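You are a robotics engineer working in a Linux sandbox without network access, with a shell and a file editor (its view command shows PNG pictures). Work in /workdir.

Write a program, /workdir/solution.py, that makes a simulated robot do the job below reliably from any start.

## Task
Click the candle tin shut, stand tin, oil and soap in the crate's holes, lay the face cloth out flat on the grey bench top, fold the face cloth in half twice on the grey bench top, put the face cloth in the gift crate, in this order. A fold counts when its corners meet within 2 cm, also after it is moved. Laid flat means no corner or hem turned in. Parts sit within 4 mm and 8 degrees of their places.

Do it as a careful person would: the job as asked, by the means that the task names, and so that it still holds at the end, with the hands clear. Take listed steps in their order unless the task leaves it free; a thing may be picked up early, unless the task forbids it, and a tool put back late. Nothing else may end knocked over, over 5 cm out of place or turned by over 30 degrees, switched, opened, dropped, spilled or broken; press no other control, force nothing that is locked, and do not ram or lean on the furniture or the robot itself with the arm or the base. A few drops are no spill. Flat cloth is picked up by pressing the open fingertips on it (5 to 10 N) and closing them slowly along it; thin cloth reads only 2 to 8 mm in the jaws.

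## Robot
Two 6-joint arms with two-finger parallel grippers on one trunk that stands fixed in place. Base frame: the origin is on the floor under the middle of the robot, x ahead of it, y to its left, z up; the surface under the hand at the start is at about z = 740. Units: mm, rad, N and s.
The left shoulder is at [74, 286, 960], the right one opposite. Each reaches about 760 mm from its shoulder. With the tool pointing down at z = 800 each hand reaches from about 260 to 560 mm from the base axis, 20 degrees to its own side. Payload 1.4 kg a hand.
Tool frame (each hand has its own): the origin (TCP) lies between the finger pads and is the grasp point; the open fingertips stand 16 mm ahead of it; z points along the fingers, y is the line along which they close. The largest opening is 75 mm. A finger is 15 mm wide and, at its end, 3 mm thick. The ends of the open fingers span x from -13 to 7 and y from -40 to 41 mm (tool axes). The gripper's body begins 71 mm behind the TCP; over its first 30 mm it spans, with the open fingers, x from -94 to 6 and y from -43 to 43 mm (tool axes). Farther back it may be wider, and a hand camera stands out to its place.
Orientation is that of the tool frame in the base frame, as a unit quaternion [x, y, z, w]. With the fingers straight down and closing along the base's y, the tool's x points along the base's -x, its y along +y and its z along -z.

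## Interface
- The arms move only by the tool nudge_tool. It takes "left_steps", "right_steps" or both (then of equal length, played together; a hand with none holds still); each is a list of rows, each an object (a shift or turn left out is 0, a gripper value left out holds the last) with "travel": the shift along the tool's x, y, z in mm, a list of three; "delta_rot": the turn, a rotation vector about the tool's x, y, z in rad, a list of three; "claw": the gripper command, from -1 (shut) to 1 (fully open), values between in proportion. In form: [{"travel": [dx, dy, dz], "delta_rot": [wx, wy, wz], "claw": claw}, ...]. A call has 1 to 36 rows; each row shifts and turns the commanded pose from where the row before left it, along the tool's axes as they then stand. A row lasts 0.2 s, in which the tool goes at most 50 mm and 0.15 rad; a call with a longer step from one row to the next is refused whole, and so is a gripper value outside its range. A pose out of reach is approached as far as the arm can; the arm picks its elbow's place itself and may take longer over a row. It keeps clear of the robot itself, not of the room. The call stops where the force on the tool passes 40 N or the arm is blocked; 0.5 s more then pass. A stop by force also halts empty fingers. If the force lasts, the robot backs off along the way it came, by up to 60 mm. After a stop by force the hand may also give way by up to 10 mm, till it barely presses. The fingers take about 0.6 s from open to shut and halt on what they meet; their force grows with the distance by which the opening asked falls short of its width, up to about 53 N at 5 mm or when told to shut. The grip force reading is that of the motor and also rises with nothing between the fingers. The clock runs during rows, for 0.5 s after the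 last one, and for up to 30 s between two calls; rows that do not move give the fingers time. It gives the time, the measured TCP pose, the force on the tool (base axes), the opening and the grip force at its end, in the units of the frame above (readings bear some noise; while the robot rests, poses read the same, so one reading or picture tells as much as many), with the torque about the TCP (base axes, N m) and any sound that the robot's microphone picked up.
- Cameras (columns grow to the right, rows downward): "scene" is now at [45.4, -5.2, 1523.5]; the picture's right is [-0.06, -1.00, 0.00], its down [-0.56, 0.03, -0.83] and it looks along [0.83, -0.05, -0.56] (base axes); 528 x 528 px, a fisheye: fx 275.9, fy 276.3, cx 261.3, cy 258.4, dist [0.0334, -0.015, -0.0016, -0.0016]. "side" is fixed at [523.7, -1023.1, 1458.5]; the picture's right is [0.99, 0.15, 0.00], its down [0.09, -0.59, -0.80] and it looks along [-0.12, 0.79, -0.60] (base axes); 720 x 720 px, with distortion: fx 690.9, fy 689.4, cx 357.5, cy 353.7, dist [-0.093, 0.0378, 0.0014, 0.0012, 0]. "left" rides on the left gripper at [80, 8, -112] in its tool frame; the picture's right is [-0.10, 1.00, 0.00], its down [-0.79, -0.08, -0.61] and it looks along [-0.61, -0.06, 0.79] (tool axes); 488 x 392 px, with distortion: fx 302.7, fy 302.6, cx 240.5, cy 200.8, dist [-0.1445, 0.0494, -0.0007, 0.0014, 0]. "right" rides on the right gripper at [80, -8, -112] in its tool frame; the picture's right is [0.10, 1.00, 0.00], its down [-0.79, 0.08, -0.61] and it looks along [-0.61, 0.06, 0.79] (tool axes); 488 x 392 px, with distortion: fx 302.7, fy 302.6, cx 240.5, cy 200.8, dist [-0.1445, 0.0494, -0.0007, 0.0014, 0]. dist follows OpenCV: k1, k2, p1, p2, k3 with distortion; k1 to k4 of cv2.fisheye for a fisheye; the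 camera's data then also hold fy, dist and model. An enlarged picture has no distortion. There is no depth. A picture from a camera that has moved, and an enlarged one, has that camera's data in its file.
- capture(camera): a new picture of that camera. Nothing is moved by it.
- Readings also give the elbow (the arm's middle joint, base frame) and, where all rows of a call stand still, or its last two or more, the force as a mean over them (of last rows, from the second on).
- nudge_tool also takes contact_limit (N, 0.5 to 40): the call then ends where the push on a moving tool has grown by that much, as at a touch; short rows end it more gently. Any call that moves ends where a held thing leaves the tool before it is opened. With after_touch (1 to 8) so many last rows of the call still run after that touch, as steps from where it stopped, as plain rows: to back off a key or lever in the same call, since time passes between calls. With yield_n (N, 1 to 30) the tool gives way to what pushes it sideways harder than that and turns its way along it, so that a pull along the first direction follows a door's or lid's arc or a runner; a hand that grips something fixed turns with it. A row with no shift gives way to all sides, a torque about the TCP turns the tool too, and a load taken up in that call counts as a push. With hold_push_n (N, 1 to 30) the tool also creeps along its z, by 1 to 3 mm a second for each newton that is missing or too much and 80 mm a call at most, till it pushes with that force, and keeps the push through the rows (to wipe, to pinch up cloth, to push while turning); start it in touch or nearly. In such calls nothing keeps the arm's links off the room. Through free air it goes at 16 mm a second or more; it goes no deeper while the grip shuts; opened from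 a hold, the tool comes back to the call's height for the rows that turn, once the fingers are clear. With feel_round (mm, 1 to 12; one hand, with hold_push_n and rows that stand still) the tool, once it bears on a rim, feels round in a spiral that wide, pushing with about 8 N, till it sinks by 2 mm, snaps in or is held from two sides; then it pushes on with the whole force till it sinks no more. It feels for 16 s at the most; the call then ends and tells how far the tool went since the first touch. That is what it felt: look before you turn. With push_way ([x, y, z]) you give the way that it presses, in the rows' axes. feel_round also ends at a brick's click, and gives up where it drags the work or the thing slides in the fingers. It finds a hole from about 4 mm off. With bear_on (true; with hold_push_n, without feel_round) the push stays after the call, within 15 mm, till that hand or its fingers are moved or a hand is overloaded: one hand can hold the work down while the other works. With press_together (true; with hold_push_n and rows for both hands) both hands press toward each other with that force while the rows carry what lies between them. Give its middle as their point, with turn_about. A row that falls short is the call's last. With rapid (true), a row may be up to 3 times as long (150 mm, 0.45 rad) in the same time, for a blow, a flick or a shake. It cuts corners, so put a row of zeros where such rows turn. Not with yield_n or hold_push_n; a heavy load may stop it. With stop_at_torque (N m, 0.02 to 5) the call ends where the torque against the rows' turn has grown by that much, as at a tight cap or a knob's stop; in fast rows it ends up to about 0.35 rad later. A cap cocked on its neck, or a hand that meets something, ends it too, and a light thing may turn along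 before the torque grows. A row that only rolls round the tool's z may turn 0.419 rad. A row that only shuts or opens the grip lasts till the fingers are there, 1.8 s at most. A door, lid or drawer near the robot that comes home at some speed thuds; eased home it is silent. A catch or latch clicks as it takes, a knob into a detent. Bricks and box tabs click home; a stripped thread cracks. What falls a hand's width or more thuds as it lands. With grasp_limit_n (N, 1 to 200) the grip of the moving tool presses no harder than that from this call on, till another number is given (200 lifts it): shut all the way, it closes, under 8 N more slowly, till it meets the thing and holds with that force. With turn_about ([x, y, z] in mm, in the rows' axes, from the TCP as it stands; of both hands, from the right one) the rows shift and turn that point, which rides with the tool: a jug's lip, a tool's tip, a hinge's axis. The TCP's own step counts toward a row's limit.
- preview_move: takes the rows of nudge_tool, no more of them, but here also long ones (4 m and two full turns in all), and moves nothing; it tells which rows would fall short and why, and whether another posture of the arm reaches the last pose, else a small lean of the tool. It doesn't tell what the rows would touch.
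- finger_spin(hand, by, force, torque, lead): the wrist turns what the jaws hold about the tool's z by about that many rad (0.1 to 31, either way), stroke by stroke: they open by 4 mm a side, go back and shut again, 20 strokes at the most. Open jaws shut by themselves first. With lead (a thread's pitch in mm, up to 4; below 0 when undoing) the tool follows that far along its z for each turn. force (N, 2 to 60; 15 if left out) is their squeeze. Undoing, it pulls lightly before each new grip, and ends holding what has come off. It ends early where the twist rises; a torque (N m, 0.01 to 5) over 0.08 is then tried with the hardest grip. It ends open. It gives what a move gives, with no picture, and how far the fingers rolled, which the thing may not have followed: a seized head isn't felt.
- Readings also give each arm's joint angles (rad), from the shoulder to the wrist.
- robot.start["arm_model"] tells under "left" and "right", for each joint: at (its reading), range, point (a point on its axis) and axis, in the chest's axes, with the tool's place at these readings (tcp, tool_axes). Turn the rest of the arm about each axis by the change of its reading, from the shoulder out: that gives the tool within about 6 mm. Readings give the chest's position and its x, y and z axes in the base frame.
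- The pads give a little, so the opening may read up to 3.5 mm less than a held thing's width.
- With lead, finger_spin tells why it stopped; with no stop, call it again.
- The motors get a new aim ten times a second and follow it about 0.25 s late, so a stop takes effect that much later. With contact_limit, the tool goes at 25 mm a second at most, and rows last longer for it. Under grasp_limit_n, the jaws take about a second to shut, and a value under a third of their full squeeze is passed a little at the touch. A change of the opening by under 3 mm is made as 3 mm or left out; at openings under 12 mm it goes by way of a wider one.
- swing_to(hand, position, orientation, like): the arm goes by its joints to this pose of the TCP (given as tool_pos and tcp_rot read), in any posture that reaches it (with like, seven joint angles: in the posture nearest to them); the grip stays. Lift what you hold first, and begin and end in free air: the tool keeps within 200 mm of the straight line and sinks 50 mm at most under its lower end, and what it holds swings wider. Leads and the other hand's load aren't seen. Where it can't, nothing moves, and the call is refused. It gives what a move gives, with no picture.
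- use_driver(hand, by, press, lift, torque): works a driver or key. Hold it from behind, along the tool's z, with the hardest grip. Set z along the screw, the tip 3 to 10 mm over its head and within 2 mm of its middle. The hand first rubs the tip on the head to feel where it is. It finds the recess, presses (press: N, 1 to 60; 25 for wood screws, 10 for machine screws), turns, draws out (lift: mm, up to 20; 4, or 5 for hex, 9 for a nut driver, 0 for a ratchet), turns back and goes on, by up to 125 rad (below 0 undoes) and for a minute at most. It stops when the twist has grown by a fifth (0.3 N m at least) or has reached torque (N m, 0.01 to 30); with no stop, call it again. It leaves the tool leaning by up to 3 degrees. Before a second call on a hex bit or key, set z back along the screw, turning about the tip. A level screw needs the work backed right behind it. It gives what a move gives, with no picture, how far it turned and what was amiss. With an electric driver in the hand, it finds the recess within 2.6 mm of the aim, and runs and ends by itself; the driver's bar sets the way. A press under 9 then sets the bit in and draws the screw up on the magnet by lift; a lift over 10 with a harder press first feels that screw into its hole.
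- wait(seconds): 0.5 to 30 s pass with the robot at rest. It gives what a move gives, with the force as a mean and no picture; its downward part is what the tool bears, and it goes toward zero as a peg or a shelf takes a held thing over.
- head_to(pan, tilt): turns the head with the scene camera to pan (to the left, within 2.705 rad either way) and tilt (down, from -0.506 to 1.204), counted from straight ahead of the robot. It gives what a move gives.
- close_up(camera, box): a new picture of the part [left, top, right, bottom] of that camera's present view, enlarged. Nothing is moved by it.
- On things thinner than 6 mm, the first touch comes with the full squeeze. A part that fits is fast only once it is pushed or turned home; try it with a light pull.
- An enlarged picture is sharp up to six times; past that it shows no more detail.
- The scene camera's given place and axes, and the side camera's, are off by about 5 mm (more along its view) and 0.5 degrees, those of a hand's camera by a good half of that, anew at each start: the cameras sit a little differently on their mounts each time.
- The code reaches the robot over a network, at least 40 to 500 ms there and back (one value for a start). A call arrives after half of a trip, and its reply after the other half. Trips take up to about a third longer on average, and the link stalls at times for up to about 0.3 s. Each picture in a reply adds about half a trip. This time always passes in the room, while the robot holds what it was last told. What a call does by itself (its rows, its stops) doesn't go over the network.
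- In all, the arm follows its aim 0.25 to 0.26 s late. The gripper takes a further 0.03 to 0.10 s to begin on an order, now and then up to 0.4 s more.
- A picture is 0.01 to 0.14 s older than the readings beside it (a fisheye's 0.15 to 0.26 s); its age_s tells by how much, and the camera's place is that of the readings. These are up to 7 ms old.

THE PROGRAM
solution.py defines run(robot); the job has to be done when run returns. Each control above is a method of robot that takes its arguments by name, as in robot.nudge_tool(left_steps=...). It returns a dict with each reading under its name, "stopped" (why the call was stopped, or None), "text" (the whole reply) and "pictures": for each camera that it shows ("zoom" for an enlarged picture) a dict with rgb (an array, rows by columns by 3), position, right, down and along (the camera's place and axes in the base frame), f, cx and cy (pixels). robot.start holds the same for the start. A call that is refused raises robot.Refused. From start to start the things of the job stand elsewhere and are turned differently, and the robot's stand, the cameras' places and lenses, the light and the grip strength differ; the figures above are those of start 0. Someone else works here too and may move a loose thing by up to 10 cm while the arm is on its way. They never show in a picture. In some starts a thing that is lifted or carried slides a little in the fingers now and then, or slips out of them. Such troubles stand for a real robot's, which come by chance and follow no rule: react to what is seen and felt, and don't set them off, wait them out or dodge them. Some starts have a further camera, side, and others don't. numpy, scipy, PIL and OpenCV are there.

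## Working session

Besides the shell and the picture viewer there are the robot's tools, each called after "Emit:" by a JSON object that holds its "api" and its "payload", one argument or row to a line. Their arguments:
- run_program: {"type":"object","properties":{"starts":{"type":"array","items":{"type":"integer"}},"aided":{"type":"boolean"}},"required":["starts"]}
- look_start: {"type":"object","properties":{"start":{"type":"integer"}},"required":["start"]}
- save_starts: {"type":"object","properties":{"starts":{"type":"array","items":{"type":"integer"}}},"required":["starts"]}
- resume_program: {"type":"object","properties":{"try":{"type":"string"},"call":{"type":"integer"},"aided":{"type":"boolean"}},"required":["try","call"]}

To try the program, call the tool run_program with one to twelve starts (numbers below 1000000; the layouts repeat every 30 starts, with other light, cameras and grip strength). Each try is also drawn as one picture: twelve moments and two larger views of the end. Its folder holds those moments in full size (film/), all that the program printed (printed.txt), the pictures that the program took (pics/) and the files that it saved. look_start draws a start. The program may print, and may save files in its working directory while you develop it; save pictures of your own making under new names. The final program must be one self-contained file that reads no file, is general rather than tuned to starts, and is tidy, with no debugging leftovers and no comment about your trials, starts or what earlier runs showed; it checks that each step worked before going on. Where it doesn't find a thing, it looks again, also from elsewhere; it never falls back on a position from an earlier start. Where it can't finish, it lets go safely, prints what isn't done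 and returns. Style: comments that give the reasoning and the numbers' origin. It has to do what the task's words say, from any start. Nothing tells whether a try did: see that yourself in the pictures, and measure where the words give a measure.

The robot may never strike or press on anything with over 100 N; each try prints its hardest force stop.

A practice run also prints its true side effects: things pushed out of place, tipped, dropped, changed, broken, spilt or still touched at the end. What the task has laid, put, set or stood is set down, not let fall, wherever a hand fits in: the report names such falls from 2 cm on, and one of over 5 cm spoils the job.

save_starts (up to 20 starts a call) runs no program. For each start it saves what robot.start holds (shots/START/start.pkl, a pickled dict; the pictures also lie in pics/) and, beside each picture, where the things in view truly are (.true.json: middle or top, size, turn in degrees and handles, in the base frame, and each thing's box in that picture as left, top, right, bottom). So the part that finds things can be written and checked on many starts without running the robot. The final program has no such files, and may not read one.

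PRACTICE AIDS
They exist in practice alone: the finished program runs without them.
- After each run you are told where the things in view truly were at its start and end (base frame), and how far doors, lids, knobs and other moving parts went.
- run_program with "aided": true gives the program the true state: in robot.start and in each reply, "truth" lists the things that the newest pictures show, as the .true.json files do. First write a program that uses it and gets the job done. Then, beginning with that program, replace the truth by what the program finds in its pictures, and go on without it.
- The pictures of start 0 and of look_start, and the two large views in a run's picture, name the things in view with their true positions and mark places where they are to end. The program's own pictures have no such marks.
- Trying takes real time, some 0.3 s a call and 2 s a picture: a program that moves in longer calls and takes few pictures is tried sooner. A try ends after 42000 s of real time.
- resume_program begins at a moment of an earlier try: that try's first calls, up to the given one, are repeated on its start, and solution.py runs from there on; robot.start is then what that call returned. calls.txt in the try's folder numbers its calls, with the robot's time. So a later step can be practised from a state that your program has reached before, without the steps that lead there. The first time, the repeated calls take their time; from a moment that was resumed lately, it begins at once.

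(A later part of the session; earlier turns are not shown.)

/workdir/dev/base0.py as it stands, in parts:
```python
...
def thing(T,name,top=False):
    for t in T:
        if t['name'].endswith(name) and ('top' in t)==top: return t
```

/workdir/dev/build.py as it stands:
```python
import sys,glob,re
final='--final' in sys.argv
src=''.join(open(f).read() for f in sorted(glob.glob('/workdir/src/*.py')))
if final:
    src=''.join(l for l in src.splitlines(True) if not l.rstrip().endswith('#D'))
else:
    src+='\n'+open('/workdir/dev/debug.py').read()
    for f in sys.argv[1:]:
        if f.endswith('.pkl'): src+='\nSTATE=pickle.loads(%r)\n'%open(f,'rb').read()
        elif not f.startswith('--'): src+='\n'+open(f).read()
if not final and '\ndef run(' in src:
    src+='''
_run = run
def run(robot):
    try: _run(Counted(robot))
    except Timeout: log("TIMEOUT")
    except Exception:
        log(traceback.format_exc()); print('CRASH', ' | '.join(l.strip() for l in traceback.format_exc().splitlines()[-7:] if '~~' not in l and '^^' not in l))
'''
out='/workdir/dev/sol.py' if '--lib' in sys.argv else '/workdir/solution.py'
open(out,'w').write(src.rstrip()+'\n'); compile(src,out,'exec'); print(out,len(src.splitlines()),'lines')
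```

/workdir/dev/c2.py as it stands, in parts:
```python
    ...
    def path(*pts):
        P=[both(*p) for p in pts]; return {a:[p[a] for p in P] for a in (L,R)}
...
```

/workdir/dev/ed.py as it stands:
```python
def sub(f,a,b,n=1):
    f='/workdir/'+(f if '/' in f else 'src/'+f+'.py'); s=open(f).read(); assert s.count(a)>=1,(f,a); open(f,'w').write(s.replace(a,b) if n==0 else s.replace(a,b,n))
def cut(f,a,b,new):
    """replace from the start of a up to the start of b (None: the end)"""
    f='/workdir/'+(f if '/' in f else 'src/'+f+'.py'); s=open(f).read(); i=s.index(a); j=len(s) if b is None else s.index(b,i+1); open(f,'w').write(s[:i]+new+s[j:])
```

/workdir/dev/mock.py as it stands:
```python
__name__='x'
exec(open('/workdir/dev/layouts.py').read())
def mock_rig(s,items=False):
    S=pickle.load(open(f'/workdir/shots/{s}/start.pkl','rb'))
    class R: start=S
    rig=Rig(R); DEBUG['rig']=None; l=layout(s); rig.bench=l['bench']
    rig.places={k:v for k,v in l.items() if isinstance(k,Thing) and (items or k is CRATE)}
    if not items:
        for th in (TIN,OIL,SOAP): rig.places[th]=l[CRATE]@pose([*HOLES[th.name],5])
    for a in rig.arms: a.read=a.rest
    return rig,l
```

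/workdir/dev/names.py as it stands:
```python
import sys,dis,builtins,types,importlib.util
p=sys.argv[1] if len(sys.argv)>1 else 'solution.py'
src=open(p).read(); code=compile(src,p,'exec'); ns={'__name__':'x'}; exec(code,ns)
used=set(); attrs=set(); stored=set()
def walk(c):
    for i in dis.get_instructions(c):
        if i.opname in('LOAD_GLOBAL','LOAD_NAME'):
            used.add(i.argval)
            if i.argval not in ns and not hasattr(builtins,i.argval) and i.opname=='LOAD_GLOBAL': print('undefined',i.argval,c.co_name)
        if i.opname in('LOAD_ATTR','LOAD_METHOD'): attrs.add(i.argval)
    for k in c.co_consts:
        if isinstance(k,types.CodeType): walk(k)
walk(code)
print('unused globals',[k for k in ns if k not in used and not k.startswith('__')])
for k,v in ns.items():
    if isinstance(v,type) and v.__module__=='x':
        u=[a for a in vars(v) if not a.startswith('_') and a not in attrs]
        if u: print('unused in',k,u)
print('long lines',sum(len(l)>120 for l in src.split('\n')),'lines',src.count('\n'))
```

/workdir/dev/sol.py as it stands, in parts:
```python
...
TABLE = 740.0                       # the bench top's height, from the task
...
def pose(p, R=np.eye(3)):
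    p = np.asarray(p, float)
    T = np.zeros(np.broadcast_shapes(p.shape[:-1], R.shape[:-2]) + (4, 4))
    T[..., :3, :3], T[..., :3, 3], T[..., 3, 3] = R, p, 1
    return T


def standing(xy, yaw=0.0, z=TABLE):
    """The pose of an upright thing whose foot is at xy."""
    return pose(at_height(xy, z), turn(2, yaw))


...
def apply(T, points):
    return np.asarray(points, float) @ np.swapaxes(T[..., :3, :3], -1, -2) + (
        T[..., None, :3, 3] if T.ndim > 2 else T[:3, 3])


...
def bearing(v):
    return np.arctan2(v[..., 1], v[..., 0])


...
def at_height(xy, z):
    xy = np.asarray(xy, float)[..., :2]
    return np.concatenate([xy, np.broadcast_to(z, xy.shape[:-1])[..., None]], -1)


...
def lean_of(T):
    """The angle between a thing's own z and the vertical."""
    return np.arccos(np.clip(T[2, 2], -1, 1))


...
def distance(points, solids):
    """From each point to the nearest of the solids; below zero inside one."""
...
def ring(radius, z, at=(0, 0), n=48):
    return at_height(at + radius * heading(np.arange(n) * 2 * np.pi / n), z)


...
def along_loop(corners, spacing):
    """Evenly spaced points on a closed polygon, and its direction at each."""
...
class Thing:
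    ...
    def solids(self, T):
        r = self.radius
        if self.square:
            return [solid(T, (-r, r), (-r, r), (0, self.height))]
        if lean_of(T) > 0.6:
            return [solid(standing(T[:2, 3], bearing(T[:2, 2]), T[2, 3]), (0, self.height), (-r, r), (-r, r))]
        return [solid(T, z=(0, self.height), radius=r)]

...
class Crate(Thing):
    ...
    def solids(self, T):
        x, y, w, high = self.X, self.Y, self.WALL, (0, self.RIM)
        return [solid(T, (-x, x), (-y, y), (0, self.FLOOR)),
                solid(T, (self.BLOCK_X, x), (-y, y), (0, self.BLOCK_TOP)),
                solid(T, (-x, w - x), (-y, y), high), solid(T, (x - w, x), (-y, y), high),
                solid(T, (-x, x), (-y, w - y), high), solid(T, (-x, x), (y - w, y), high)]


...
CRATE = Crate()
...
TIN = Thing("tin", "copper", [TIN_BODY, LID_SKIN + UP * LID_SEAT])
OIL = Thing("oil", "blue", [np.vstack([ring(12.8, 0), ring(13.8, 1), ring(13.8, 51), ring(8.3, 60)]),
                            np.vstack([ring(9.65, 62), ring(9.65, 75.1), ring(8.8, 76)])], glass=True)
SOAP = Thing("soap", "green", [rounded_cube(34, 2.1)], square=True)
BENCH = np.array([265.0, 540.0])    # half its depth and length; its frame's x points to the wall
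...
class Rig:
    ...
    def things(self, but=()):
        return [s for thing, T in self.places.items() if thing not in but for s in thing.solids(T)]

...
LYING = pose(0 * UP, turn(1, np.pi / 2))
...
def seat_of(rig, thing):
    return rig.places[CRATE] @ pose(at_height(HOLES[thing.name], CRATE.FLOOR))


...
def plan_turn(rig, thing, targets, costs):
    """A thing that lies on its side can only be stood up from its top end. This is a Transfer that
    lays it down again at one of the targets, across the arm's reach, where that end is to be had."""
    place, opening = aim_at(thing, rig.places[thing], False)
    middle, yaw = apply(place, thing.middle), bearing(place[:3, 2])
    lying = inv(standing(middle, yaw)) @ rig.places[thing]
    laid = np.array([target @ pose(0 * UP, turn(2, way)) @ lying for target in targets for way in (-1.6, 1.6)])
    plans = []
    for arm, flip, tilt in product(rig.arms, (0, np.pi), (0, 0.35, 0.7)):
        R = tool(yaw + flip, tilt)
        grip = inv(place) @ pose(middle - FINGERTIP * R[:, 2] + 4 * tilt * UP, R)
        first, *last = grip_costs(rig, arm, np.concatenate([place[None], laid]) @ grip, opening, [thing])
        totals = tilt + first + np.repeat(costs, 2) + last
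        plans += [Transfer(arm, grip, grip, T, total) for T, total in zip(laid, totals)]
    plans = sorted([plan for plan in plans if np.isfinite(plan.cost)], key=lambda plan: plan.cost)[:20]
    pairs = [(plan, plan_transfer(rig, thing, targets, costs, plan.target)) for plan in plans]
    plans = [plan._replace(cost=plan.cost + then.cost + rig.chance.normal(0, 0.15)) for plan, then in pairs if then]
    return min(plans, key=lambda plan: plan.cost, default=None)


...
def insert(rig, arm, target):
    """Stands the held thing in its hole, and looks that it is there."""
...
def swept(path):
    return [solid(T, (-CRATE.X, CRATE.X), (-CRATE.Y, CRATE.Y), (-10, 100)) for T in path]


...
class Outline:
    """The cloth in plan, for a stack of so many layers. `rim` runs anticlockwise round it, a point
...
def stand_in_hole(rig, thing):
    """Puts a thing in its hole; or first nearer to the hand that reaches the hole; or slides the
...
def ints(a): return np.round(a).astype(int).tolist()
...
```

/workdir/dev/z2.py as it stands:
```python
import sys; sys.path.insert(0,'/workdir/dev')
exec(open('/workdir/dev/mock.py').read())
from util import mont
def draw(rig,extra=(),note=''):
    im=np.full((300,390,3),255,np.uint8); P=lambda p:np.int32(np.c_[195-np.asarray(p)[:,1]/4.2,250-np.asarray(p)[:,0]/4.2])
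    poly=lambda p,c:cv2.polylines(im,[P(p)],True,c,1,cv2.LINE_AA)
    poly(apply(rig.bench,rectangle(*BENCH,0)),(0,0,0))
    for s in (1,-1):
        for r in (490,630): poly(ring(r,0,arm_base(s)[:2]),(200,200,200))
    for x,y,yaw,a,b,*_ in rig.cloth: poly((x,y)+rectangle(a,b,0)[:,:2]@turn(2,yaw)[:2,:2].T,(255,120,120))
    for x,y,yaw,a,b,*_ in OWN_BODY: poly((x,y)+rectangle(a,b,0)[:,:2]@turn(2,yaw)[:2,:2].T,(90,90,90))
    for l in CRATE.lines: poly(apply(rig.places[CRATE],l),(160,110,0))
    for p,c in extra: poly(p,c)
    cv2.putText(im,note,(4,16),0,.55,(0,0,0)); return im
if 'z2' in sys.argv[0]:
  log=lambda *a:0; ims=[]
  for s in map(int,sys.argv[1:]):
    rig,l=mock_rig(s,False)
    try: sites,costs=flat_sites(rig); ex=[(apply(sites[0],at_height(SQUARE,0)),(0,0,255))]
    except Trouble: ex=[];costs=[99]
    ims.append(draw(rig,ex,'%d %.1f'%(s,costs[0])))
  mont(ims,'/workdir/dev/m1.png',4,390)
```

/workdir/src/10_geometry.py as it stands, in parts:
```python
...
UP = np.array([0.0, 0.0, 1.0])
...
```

```bash
cd /workdir; for s in 110; do echo == $s; sed -n '/TOPPLED/,$p' runs/046_start$s/log.txt | cut -c1-230 | head -60; done; for s in 4 5 10 20 15; do echo == $s; sed -n '/TOPPLED/,$p' runs/046_start$s/log.txt | grep -E "transfer|trouble|stop:|gripped" | cut -c1-150; done
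```

```text
== 110
 122.9 TOPPLED 1 398.33
 128.1 crate [ 566.4 -358.9  740. ] [131.8   0. ] 0.94 moved [ 0. -0.]
 128.1 locate oil [ 404.6 -176.3  740. ] [0. 0.] score 0.29
 128.1 locate oil [ 416.  -195.   753.8] [-93.2  90.  177.7] score 0.80 share 0.73
 128.1 locate oil [ 428.8 -117.7  753.8] [-103.7   90.     0. ] score 0.61 share 0.23
 128.1 locate oil [ 418.3 -120.3  753.8] [  81.4   90.  -169.2] score 0.80 share 0.30
 128.1 locate oil [ 415.4 -195.   753.8] [-91.6  90.  175.2] score 0.66 share 0.67
 128.1 STATE [] [ 416.  -195.   753.8] [-93.2  90.  177.7] {'centre': [423.0, -159.0, 754.0], 'size': [28.0, 28.0, 76.0], 'yaw': 174.0, 'tilt': 90}
 128.1 transfer oil right [ 419.7 -157.2  769.8] [-95.6   0.    0. ] -> [337.7 -98.1 769.8] [124.3   0.    0. ] 2.58
 137.7 locate oil [ 410.7 -196.9  753.9] [-89.3  90.  173.3] score 0.96 share 0.58
 145.4 gripped oil 26.60 off [ 0.4 -0.4 -1. ] [-0.5 -0.3 -0.2]
 148.4 hold oil 0.78 shift [0.8 1.3 0. ] lean 90.45 [1.6 0.2 0.8]
 157.3 hold oil 0.88 shift [-0.9  0.6 -2. ] lean 89.63 [1.2 0.1 0.7]
 162.3 pushed 2.00 [ 0.3  0.3 -6.3] [-1.2  0.4  0.3] 
 173.8 crate [ 566.4 -358.9  740. ] [131.8   0. ] 0.94 moved [0. 0.]
 173.8 locate oil [321.  -83.3 740. ] [-0.  0.] score 0.52 share 0.12
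 173.8 locate oil [ 369.6 -123.4  753.8] [144.6  90.  -13.1] score 0.88 share 0.28
 173.8 locate oil [346.  -59.6 753.8] [ 67.5  90.  180. ] score 0.10
 173.8 locate oil [324.3 -64.4 753.8] [-89.5  90.   33.8] score 0.87 share 0.64
 173.8 locate oil [ 326.  -108.4  753.8] [-112.5   90.   180. ] score 0.09
 173.8 STATE [] [324.3 -64.4 753.8] [-89.5  90.   33.8] {'centre': [349.0, -98.0, 754.0], 'size': [28.0, 28.0, 76.0], 'yaw': 34.0, 'tilt': 90}
 173.8 trouble no hand can move the oil
 173.8 crate [ 566.4 -358.9  740. ] [131.8   0. ] 0.94 moved [-0. -0.]
 173.8 STATE [] [324.3 -64.4 753.8] [-89.5  90.   33.8] {'centre': [349.0, -98.0, 754.0], 'size': [28.0, 28.0, 76.0], 'yaw': 34.0, 'tilt': 90}
 173.8 trouble no hand can move the oil
 173.8 crate [ 566.4 -358.9  740. ] [131.8   0. ] 0.94 moved [ 0. -0.]
 173.8 STATE [] [324.3 -64.4 753.8] [-89.5  90.   33.8] {'centre': [349.0, -98.0, 754.0], 'size': [28.0, 28.0, 76.0], 'yaw': 34.0, 'tilt': 90}
 173.8 trouble no hand can move the oil
 173.8 crate [ 566.4 -358.9  740. ] [131.8   0. ] 0.94 moved [ 0. -0.]
 173.8 STATE [] [324.3 -64.4 753.8] [-89.5  90.   33.8] {'centre': [349.0, -98.0, 754.0], 'size': [28.0, 28.0, 76.0], 'yaw': 34.0, 'tilt': 90}
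 173.8 trouble no hand can move the oil
 173.8 crate [ 566.4 -358.9  740. ] [131.8   0. ] 0.94 moved [-0.  0.]
 173.8 STATE [] [324.3 -64.4 753.8] [-89.5  90.   33.8] {'centre': [349.0, -98.0, 754.0], 'size': [28.0, 28.0, 76.0], 'yaw': 34.0, 'tilt': 90}
 173.8 trouble no hand can move the oil
 173.8 crate [ 566.4 -358.9  740. ] [131.8   0. ] 0.94 moved [-0. -0.]
 173.8 STATE [] [324.3 -64.4 753.8] [-89.5  90.   33.8] {'centre': [349.0, -98.0, 754.0], 'size': [28.0, 28.0, 76.0], 'yaw': 34.0, 'tilt': 90}
 173.8 trouble no hand can move the oil
== 4
 126.2 transfer oil right [ 322.1 -277.3  769.8] [-44.7   0.   -0. ] -> [ 347.6 -280.1  769.8] [92.3  0.  -0. ] 2.22
 141.7 gripped oil 26.70 off [ 1.9  0.6 -0.8] [0.9 0.8 0.8]
 167.4 transfer oil right [ 356.2 -291.5  765. ] [-87.7 -32.7   0. ] -> [ 339.1 -337.1  789.7] [39.  57.3  0. ] 1.56
 179.4    stop: stopped in row 3 (right hand): the force on the tool changed by as much as was asked; the  [('right', 0, '[ 350.7 -295.8  759.3] [-87.
 181.7 gripped oil 26.40 off [-0.2 -0.9  3.5] [ 0.5 -0.1  0.3]
 205.8 transfer oil right [ 349.8 -329.7  792. ] [-5.6  0.   0. ] -> [ 526.5 -431.   797. ] [98.6  0.   0. ] 0.15
 219.1 gripped oil 26.70 off [-0.2  0.4 -0.8] [-0.9  0.2  0.3]
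== 5
 150.4 transfer oil right [ 437.3 -189.8  769.8] [116.1  -0.   -0. ] -> [ 495.6 -203.5  769.8] [-75.8  -0.   -0. ] 2.58
 172.1 gripped oil 26.50 off [-0.3  0.6 -1.3] [1.3 1.2 3. ]
 201.0 transfer oil right [ 493.9 -192.9  765. ] [104.2 -32.7   0. ] -> [ 436.3 -184.2  789.7] [32.5 57.3  0. ] 1.89
 221.5 gripped oil 26.70 off [-1.6  0.8 -0. ] [1.1 2.8 3.3]
 249.2 transfer oil right [ 448.4 -178.9  792. ] [17.5  0.   0. ] -> [ 420.8 -363.5  797. ] [-103.8    0.     0. ] 0.00
 265.8 gripped oil 26.70 off [ 0.2  0.4 -1.4] [-0.2 -0.3 -0.3]
== 10
 108.7 transfer oil right [ 370.7 -116.4  770.2] [-6.7 20.1  0. ] -> [ 283.5 -580.9  770.2] [-144.    20.1    0. ] 3.32
 122.7 gripped oil 26.70 off [ 1.1  0.  -0.5] [-0.8 -0.8  2.3]
 157.2 transfer oil right [ 280.5 -587.5  765. ] [-144.3  -32.7    0. ] -> [ 320.4 -341.   789.7] [37.8 57.3  0. ] 1.63
 171.3 gripped oil 26.70 off [-3.9 -0.7 -0.5] [-1.  -1.5  4.7]
 195.6 transfer oil right [ 331.9 -334.7  792. ] [-0.1  0.   0. ] -> [ 431.7 -382.8  797. ] [-106.3    0.     0. ] 0.00
 208.2 gripped oil 26.70 off [-1.1 -0.  -1.5] [-0.1 -0.2 -0.7]
== 20
 125.6 transfer oil right [ 409.4 -246.1  769.8] [82.1  0.   0. ] -> [ 335.4 -107.3  769.8] [-53.3   0.    0. ] 2.16
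 144.2 gripped oil 26.40 off [-0.2 -0.2 -1.1] [2.  0.3 1.8]
 167.9 transfer oil right [334.2 -99.5 765. ] [126.8 -32.7  -0. ] -> [ 402.7 -215.   789.7] [44.8 57.3  0. ] 1.55
 186.1 gripped oil 26.70 off [-2.5 -1.9 -0.6] [-1.8 -1.   3.7]
 210.4 transfer oil right [ 413.7 -205.6  792. ] [14.8  0.   0. ] -> [ 503.2 -284.6  797. ] [-93.3   0.    0. ] 0.00
 224.0 gripped oil 26.70 off [ 2.   0.8 -0.7] [0.5 0.8 2.3]
== 15
 138.2 transfer oil right [281.6 -33.8 769.8] [-3.4 -0.  -0. ] -> [ 289.6 -606.9  769.8] [35.1 -0.  -0. ] 2.10
 157.8 gripped oil 26.50 off [ 1.4  0.9 -0.5] [ 0.5 -0.5  0.4]
 160.0    stop: stopped in row 4 (right hand): the held thing left the tool; the commanded pose is now the [('right', 0, '[278.2 -33.  813.7] [-3.9  0
 161.7 trouble the oil slipped out of the fingers
 167.5 transfer oil right [292.1 -38.4 769.8] [-3.6  0.  -0. ] -> [ 289.6 -606.9  769.8] [35.1  0.  -0. ] 2.17
 187.1 gripped oil 26.50 off [ 0.5 -0.3 -0.3] [-0.2  0.5 -0.1]
 212.0 transfer oil right [ 287.  -612.6  765. ] [-146.5  -32.7    0. ] -> [ 379.9 -412.1  789.7] [27.  57.3  0. ] 1.43
 225.3    stop: stopped in row 3 (right hand): the force on the tool changed by as much as was asked; the  [('right', 0, '[ 280.9 -615.7  760.7] [-145
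 227.6 gripped oil 26.50 off [ 0.2 -2.   4. ] [-0.8  0.   1.2]
 253.8 transfer oil right [ 389.1 -406.3  793.1] [-17.4  17.2   0. ] -> [ 517.2 -567.7  798.1] [-73.8  17.2   0. ] 0.30
 267.8 gripped oil 26.50 off [ 1.2  0.1 -0.7] [-0.3  0.7  0.4]
```

```bash
cd /workdir; cat > dev/h3.py <<'E'
import sys; sys.path.insert(0,'/workdir/dev')
exec(open('/workdir/dev/f4.py').read())
look_round=lambda *a:0; log=lambda *a:0
def heap(rig,l):
    c=l['cloth']; C=np.array(c['own_corners'])[:,:2]; P=np.vstack([C,ring(85,0,c['centre'][:2])[:,:2]])
    o=Outline.__new__(Outline); o.rim=along_loop(cv2.convexHull(P.astype(np.float32))[:,0].astype(float)[::1],2.)[0]; o.centre=o.rim.mean(0); return o.solids()
def lie(xy,yaw): return standing(xy,yaw,TABLE+13.8)@LYING@pose(-OIL.middle)
def carry_to(rig,thing,plan,deliver):
    T=plan.target; ly=lean_of(T)>.6
    out.append('%s %s%s %.1f'%(thing.name,plan.arm.name[0],'in' if deliver is insert else ' lay%s'%ints(apply(T,thing.middle)[:2]) if ly else ' stand',plan.cost))
    rig.places[thing]=lie(apply(T,thing.middle)[:2]+rng.normal(0,7,2),bearing(T[:3,2])+rng.normal(0,.05)) if ly else T
def trial(rig):
    global out; out=[]; t=time.time()
    try:
        for _ in range(8):
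            if lean_of(rig.places[OIL])<.6: break
            stand_in_hole(rig,OIL)
        else: out.append('LOOP')
    except Trouble as e: out.append('TROUBLE')
    return ' | '.join(out)+' %.0fs'%(time.time()-t)
rng=np.random.default_rng(int(sys.argv[2]))
for s in eval(sys.argv[1]):
    rig,l=mock_rig(s,True)
    if len(rig.places)<5: continue
    rig.cloth=heap(rig,l); base={k:v for k,v in rig.places.items() if k in (CRATE,SOAP)}; rig.places=dict(base); base[TIN]=seat_of(rig,TIN); rig.lid_on=rig.tin_shut=True
    if s==20:
        rig.places={**base,OIL:lie((349,-98),np.radians(-55))}; print('110:',trial(rig),flush=True)
    for k in range(int(sys.argv[3])):
        while True:
            rig.places=dict(base); xy=l[OIL][:2,3]+rng.normal(0,70,2)
            if distance(at_height(xy,TABLE+10),rig.things()+rig.cloth+swept([l[CRATE]]))>45 and (BENCH-abs(apply(inv(rig.bench),at_height(xy,0))[:2])).min()>35: break
        yaw=rng.uniform(-3.14,3.14); rig.places[OIL]=lie(xy,yaw); print(s,ints(xy),int(np.degrees(yaw)),trial(rig),flush=True)
E
(timeout 280 python3 dev/h3.py "[20,0,1,2,3,4,5,6,7,8,9,10,11,12,13]" 1 2 > /tmp/o1.txt 2>&1 &  timeout 280 python3 dev/h3.py "[14,15,16,17,18,19,21,22,23,24,25,26,27,28,29]" 2 2 > /tmp/o2.txt 2>&1; wait); cat /tmp/o1.txt /tmp/o2.txt
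```

```text
110: oil r stand 1.5 0s
20 [349, -316] -128 oil r stand 1.4 0s
20 [356, -412] -32 oil r lay[358, -240] 1.6 | oil r stand 1.4 3s
0 [418, -256] -16 oil r lay[408, -165] 1.8 | SLIDE r [-117, 20] 0 | oil r stand 1.7 7s
0 [411, -221] -79 SLIDE r [-131, -16] -1 | oil r lay[408, -190] 2.1 | oil r stand 1.7 4s
1 [399, -203] 169 oil r lay[408, -415] 1.6 | oil r stand 1.4 3s
1 [474, -172] 10 oil r lay[408, -390] 1.5 | oil r stand 1.4 3s
2 [285, 110] -86 oil l stand 1.7 0s
2 [305, 151] 3 TROUBLE 0s
3 [273, -223] 103 oil r stand 1.4 0s
3 [250, -354] 120 oil r lay[333, -215] 1.6 | oil r stand 1.4 2s
4 [403, -621] 32 oil r lay[358, -365] 1.4 | oil r stand 1.5 2s
4 [320, -572] 57 oil r lay[358, -365] 1.2 | oil r lay[358, -365] 1.4 | oil r stand 1.3 4s
5 [243, -379] -65 oil r lay[308, -315] 1.7 | oil r stand 1.5 2s
5 [281, -397] -28 oil r lay[283, -290] 1.9 | oil r stand 1.5 2s
6 [200, -177] -56 TROUBLE 0s
6 [236, -285] 178 soap r stand 0.3 | TROUBLE 0s
7 [285, -476] 94 oil r stand 1.4 0s
7 [334, -536] 59 oil r lay[358, -340] 1.2 | oil r stand 1.3 4s
8 [464, -184] -67 oil r stand 1.8 0s
8 [399, -88] 98 oil r lay[335, 31] 2.3 | oil l stand 1.7 2s
9 [426, -358] 0 oil r lay[433, -265] 2.9 | SLIDE r [-178, 71] 1 | oil r lay[433, 60] 3.5 | oil l stand 2.1 6s
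9 [419, -307] 9 SLIDE r [-168, 40] 29 | oil r lay[408, 110] 3.3 | oil l stand 1.6 4s
10 [274, -639] -135 oil r stand 1.5 0s
10 [465, -628] -38 oil r lay[308, -365] 2.1 | oil r stand 1.5 2s
11 [361, -578] 158 oil r lay[433, -265] 2.0 | oil r stand 1.6 3s
11 [364, -603] -42 oil r lay[333, -415] 1.7 | oil r stand 1.6 2s
12 [371, -202] -70 oil r stand 1.5 0s
12 [348, -245] -19 oil r lay[358, -240] 1.7 | oil r stand 1.1 2s
13 [369, -449] -89 oil r stand 1.6 0s
13 [378, -447] -167 oil r lay[408, -215] 1.9 | oil r stand 1.6 2s
14 [361, -514] -112 oil r lay[308, -215] 1.2 | oil r stand 1.3 3s
14 [252, -468] 118 oil r lay[358, -290] 1.2 | oil r stand 1.3 4s
15 [285, -85] 19 oil r lay[333, -415] 1.5 | oil r stand 1.4 3s
15 [300, -266] 40 oil r lay[333, -415] 1.1 | oil r stand 1.4 3s
16 [347, -397] 105 oil r stand 1.6 0s
16 [311, -327] 41 oil r lay[308, -315] 1.8 | oil r stand 1.6 3s
17 [376, -422] 109 oil r stand 1.5 0s
17 [435, -458] 105 oil r lay[358, -315] 1.3 | oil r stand 1.3 3s
18 [458, 12] -141 oil l stand 1.7 0s
18 [444, -66] 168 oil r lay[423, -58] 2.1 | oil r stand 1.7 3s
19 [633, -35] 31 TROUBLE 0s
19 [605, 5] 140 oil l lay[423, 154] 3.0 | oil l stand 1.6 2s
21 [357, -550] 170 oil r lay[383, -365] 1.8 | oil r stand 1.5 3s
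21 [354, -294] 146 oil r lay[408, -290] 1.7 | oil r stand 1.5 3s
22 [335, -395] -164 oil r lay[358, -390] 1.3 | oil r stand 1.3 3s
22 [322, -451] 141 oil r lay[358, -390] 0.9 | oil r stand 1.3 3s
23 [705, -145] 35 TROUBLE 0s
23 [411, -150] -156 oil r lay[358, -315] 1.3 | oil r stand 1.2 3s
24 [540, -222] 155 SLIDE l [-77, -7] -45 | oil r lay[406, -111] 3.0 | oil r stand 1.9 5s
24 [510, -184] -122 oil r lay[459, -128] 2.5 | SLIDE r [-64, -80] -44 | oil r lay[370, -75] 2.8 | oil r stand 2.0 8s
25 [416, -150] -63 SLIDE r [-82, 34] -2 | oil r lay[408, -140] 2.7 | oil r stand 2.0 5s
25 [446, -171] 91 SLIDE r [-82, 34] -2 | oil r lay[408, -140] 2.4 | oil r stand 2.0 4s
26 [352, -282] -100 oil r stand 1.4 0s
26 [385, -484] 75 oil r stand 1.4 0s
27 [596, -291] 80 SLIDE r [-87, -55] -32 | soap r stand 0.6 | TROUBLE 3s
27 [832, -286] 67 SLIDE r [-73, -79] -39 | TROUBLE 3s
28 [241, -353] 82 oil r stand 1.5 0s
28 [288, -261] 57 oil r lay[283, -340] 1.7 | oil r stand 1.5 2s
29 [348, -392] 47 oil r lay[283, -365] 2.3 | SLIDE r [-62, 37] -1 | oil r lay[283, -365] 2.4 | oil r stand 2.0 11s
29 [286, -200] 126 SLIDE r [-62, 37] -1 | oil r lay[283, -365] 2.4 | oil r stand 2.0 5s
```

```bash
cd /workdir; cat > /tmp/e3.py <<'E'
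import sys; sys.path.insert(0,'/workdir/dev')
from ed import *
sub('50_placing','''(0, np.pi), (0, 0.35, 0.7)):''','''(0, np.pi), (0, 0.35, -0.35, 0.7, -0.7)):''')
sub('50_placing','''+ 4 * tilt * UP, R)''','''+ 4 * abs(tilt) * UP, R)''')
sub('50_placing','''totals = tilt + first''','''totals = abs(tilt) + first''')
E
python3 /tmp/e3.py; python3 dev/build.py --lib > /dev/null
cat > dev/h4.py <<'E'
import sys
exec(open('/workdir/dev/h3.py').read().split("rng=np.random")[0]); rng=np.random.default_rng(0)
for s,xy,yaw in [(2,(305,151),3),(6,(200,-177),-56),(6,(236,-285),178),(19,(633,-35),31),(23,(705,-145),35),(27,(596,-291),80)]:
    rig,l=mock_rig(s,True); rig.cloth=heap(rig,l); rig.places={k:v for k,v in rig.places.items() if k in (CRATE,SOAP)}; rig.places[TIN]=seat_of(rig,TIN); rig.lid_on=rig.tin_shut=True
    rig.places[OIL]=lie(xy,np.radians(yaw)); r=trial(rig)
    if 'TROUBLE' in r: rig.cloth=[]; r+=' // no cloth: '+trial(rig)
    print(s,xy,yaw,r,flush=True)
E
python3 dev/h4.py; grep -n "KEEP_OUT\|OWN_BODY =\|HAND_BULK =" -A2 src/10_geometry.py | head -30
```

```text
2 (305, 151) 3 TROUBLE 0s // no cloth: oil l stand 1.8 0s
6 (200, -177) -56 TROUBLE 0s // no cloth: TROUBLE 0s
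6 (236, -285) 178 soap r stand 0.3 | oil r lay[283, -340] 2.1 | oil r stand 1.4 2s
19 (633, -35) 31 TROUBLE 0s // no cloth: oil r lay[317, 260] 2.1 | oil l stand 1.3 1s
23 (705, -145) 35 TROUBLE 0s // no cloth: TROUBLE 0s
27 (596, -291) 80 SLIDE r [-87, -55] -32 | soap r stand 0.6 | TROUBLE 3s // no cloth: TROUBLE 0s
260:OWN_BODY = [solid(np.eye(4), (-70, 170), (-425, 425), (800, 860)),
261-            solid(pose([-30, 0, 0]), z=(860, 1500), radius=30)]
262-# The robot halts a hand well before it meets the plate or an arm's foot: where these spheres round
--
264:HAND_BULK = np.array([(-22, 0, -26, 68), (-34, 0, -67, 86), (-67, 0, -71, 82),
265-                      (-46, 0, -169, 63), (88, 8, -134, 31)], float)
266:KEEP_OUT = [solid(np.eye(4), (-65, 149), (-421, 421), (839, 857)),
267-            *(solid(pose(arm_base(side)), z=(-110, 48), radius=47) for side in (1, -1))]
```

```bash
cd /workdir; (timeout 400 python3 dev/f5.py "[0,18]" 2>&1 | cut -c1-400 > /tmp/o1.txt & timeout 400 python3 dev/f5.py "[24,5]" 2>&1 | cut -c1-400 > /tmp/o2.txt; wait); cat /tmp/o1.txt /tmp/o2.txt; python3 dev/build.py --final; python3 dev/names.py; awk 'length>120' solution.py | wc -l; grep -n "log(\|DEBUG\|truth\|open(\|\"side\"" solution.py | head; cp solution.py /tmp/final_F.py; rm -rf /tmp/src_batchF; cp -r src /tmp/src_batchF; diff /tmp/final_E.py solution.py
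```

```text
0 SLIDE r [-131, -16] -1 | max tilt 24 | room 1.1 | flat [482, 77] -2 1.1 | f1 drag 105 l90/0 r90/0 0.00 | f2 l90/14 0.10 | st r90/14 0.11 | sq 27 r-0 | back r [131, 16] 1 | fetch r0/29 0.46 7 s
18 max tilt 53 | room inf | SLIDE l [-94, -131] 11 | flat [409, 190] 16 2.5 | f1 drag 26 l-90/0 r90/29 0.36 | f2 l90/0 0.00 | SLIDE r [-37, 37] -0 | st r90/29 0.47 | sq 27 r40 | back l [130, 94] -10 | fetch l90/40 0.36 9 s
24 SLIDE l [-244, 167] -4 | max tilt 31 | room inf | SLIDE r [148, -285] 46 | SLIDE r [-36, -40] -24 | flat [419, 167] 11 2.2 | f1 drag 39 l90/0 r90/29 0.20 | f2 l90/0 0.00 | st r90/29 0.29 | sq 27 r-0 | back r [132, 158] -18 | fetch r90/29 0.37 12 s
5 max tilt 0 | room 0.2 | flat [404, 75] -8 0.2 | f1 drag 25 l90/0 r90/0 0.00 | f2 l90/14 0.10 | st r90/29 0.21 | sq 27 r23 | fetch r-90/14 0.25 6 s
/workdir/solution.py 2951 lines
unused globals ['run']
unused in Hold ['R']
long lines 0 lines 2951
0
486:        r, g, b = np.moveaxis(np.log(smooth + 8), -1, 0)
584:    middle, light = apply(T, points.mean(0)), cv2.GaussianBlur(np.log(view.rgb.mean(2) + 8), (0, 0), 1.2)
1035:    grey = np.exp(-0.5 * (np.log(light) / 0.25) ** 2 - 0.5 * (strength / 0.12) ** 2)
1963:        shade = np.log(self.view.tones[2] + 0.05)
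2051:    shade, corner, steps = np.log(view.rgb[..., 0] + 8), np.array(envelope, float), np.arange(-40, 14, 0.25)
2270:    def press_open(self):
2750:    carry.run().press_open()
1421a1422,1423
>         if rig.trouble:
>             taking += rig.chance.uniform(0, 0.25, taking.shape)
1440c1442
<     for arm, flip, tilt in product(rig.arms, (0, np.pi), (0, 0.35, 0.7)):
---
>     for arm, flip, tilt in product(rig.arms, (0, np.pi), (0, 0.35, -0.35, 0.7, -0.7)):
1442c1444
<         grip = inv(place) @ pose(middle - FINGERTIP * R[:, 2] + 4 * tilt * UP, R)
---
>         grip = inv(place) @ pose(middle - FINGERTIP * R[:, 2] + 4 * abs(tilt) * UP, R)
1444c1446
<         totals = tilt + first + np.repeat(costs, 2) + last
---
>         totals = abs(tilt) + first + np.repeat(costs, 2) + last
1471,1473c1473,1484
< def settle(rig, arm, T, **options):
<     """Goes to a pose, and then takes out what the soft joints have left."""
<     return rig.move({arm: T}, 20, **options) or norm((T - arm.T)[:3, 3]) > 0.4 and rig.move({arm: T})
---
> def feel_way(rig, arm, T, within=4.0):
>     """Goes to a pose, stopping at a touch, and takes out what the soft joints have left. Their friction
>     may pass for a touch, so it goes on as long as it gets nearer. Tells whether it got `within` so many mm."""
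>     off = np.inf
>     for _ in range(4):
>         stopped = rig.move({arm: T}, 20, contact_limit=8)
>         before, off = off, norm((T - arm.T)[:3, 3])
>         if not stopped and not (off > 0.4 and rig.move({arm: T})):
>             return True
>         if not within < off < before - 3:
>             break
>     return off <= within
1489c1500
<     if settle(rig, arm, T @ plan.take, contact_limit=8) and norm((T @ plan.take - arm.T)[:3, 3]) > 4:
---
>     if not feel_way(rig, arm, T @ plan.take, 9 if lean_of(T) > 0.6 else 4):       # beside a lying one is the bench
1757a1769,1772
> def cloth_in_crate(rig):
>     return bool(rig.cloth) and distance(cloth_points(rig).mean(0), swept([rig.places[CRATE]])) < 0
> 
> 
1763,1764c1778
<     cloth = cloth_points(rig)
<     cloth = cloth[:0] if len(cloth) and distance(cloth.mean(0), swept([crate])) < 0 else cloth
---
>     cloth = np.zeros((0, 3)) if cloth_in_crate(rig) else cloth_points(rig)
1830c1844
<         if settle(rig, arm, T, contact_limit=8):
---
>         if not feel_way(rig, arm, T):
1850a1865,1872
> def draw_near(rig):
>     """Slides the crate till an almost upright hand reaches all the cloth in its bay."""
>     look_round(rig, [])
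>     goals, spots = nearby_crates(rig), rectangle(45, 45, 0, BAY[:2])[:, :2]
>     slide_crate(rig, goals, beyond_reach(goals, spots, 480) / 40)
>     look_round(rig, [])
> 
> 
2319c2341
<         raise Trouble("no hand can stroke the cloth there")
---
>         raise NoWay("no hand can stroke the cloth there")
2676a2699,2702
> def carried(stack, move):
>     return stack._replace(corners=apply(move, at_height(stack.corners, 0))[:, :2], axes=stack.axes @ move[:2, :2].T)
> 
> 
2725,2727c2751,2752
<     moved = carry.site @ inv(carry.start)
<     corners = apply(moved, at_height(stack.corners + SETTLING @ stack.axes, 0))[:, :2]
<     return Stack(corners, STOWED_DOUBT, stack.axes @ moved[:2, :2].T, carry.site[2, 3])
---
>     stack = Stack(stack.corners + SETTLING @ stack.axes, STOWED_DOUBT, stack.axes, carry.site[2, 3])
>     return carried(stack, carry.site @ inv(carry.start))
2730c2755
< def square_up(rig, stack):
---
> def slide_to_wall(rig, stack):
2732c2757,2767
<     paper: the cloth is slid against the crate's wall. Gives the chance that the corners meet."""
---
>     paper: the cloth is slid against the crate's wall. Gives the Stack to be expected."""
>     top, crate, (out, aside) = stack.corners[3], rig.places[CRATE], stack.axes
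>     to_wall = abs(out @ crate[:2, :2]) @ BAY_SIZE / 2 - out @ (top - apply(crate, BAY)[:2])
>     # The top layer trails the aim, and stops some 7 mm short of the wall; pushed on, it would curl up.
>     stroke(rig, top - 30 * out - 44 * aside, (to_wall + 3) * out, stack.floor - TABLE + 4.5 * LAYER, 3.5)
>     shifts = to_wall - 7 - np.maximum((stack.corners - top) @ out - 7, 0)
>     return stack._replace(corners=stack.corners + np.outer(shifts, out), doubt=stack.doubt * (0.6, 1))
> 
> 
> def square_up(rig, stack):
>     """Evens out the stowed cloth if that is needed, and gives the chance that its corners meet."""
2734d2768
<     out, aside = stack.axes
2736,2738c2770
<         top, crate = stack.corners[3], rig.places[CRATE]
<         proud = (stack.corners - top) @ out
<         if chance > 0.95 or proud.max() < 9:
---
>         if chance > 0.95 or ((stack.corners - stack.corners[3]) @ stack.axes[0]).max() < 9:
2740,2741d2771
<         to_wall = abs(out @ crate[:2, :2]) @ BAY_SIZE / 2 - out @ (top - apply(crate, BAY)[:2])
<         # The top layer trails the aim, and stops some 7 mm short of the wall; pushed on, it would curl up.
2743,2745c2773,2780
<             stroke(rig, top - 30 * out - 44 * aside, (to_wall + 3) * out, stack.floor - TABLE + 4.5 * LAYER, 3.5)
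<             stack = stack._replace(corners=stack.corners + np.outer(to_wall - 7 - np.maximum(proud - 7, 0), out),
<                                    doubt=stack.doubt * (0.6, 1))
---
>             stack = slide_to_wall(rig, stack)
>         if isinstance(rig.trouble, NoWay):
>             before = rig.places[CRATE]
>             with rig.attempt():
>                 draw_near(rig)
>             stack = carried(stack, rig.places[CRATE] @ inv(before))
>             with rig.attempt():
>                 stack = slide_to_wall(rig, stack)
2871a2907,2915
> def empty_crate(rig):
>     """Takes the cloth out of the crate, which is slid within easy reach for that."""
>     look_round(rig, [])
>     if cloth_in_crate(rig):
>         with rig.attempt():
>             draw_near(rig)
>         clear_cloth(rig)
> 
> 
2877a2922,2923
>             if misplaced:
>                 empty_crate(rig)
```

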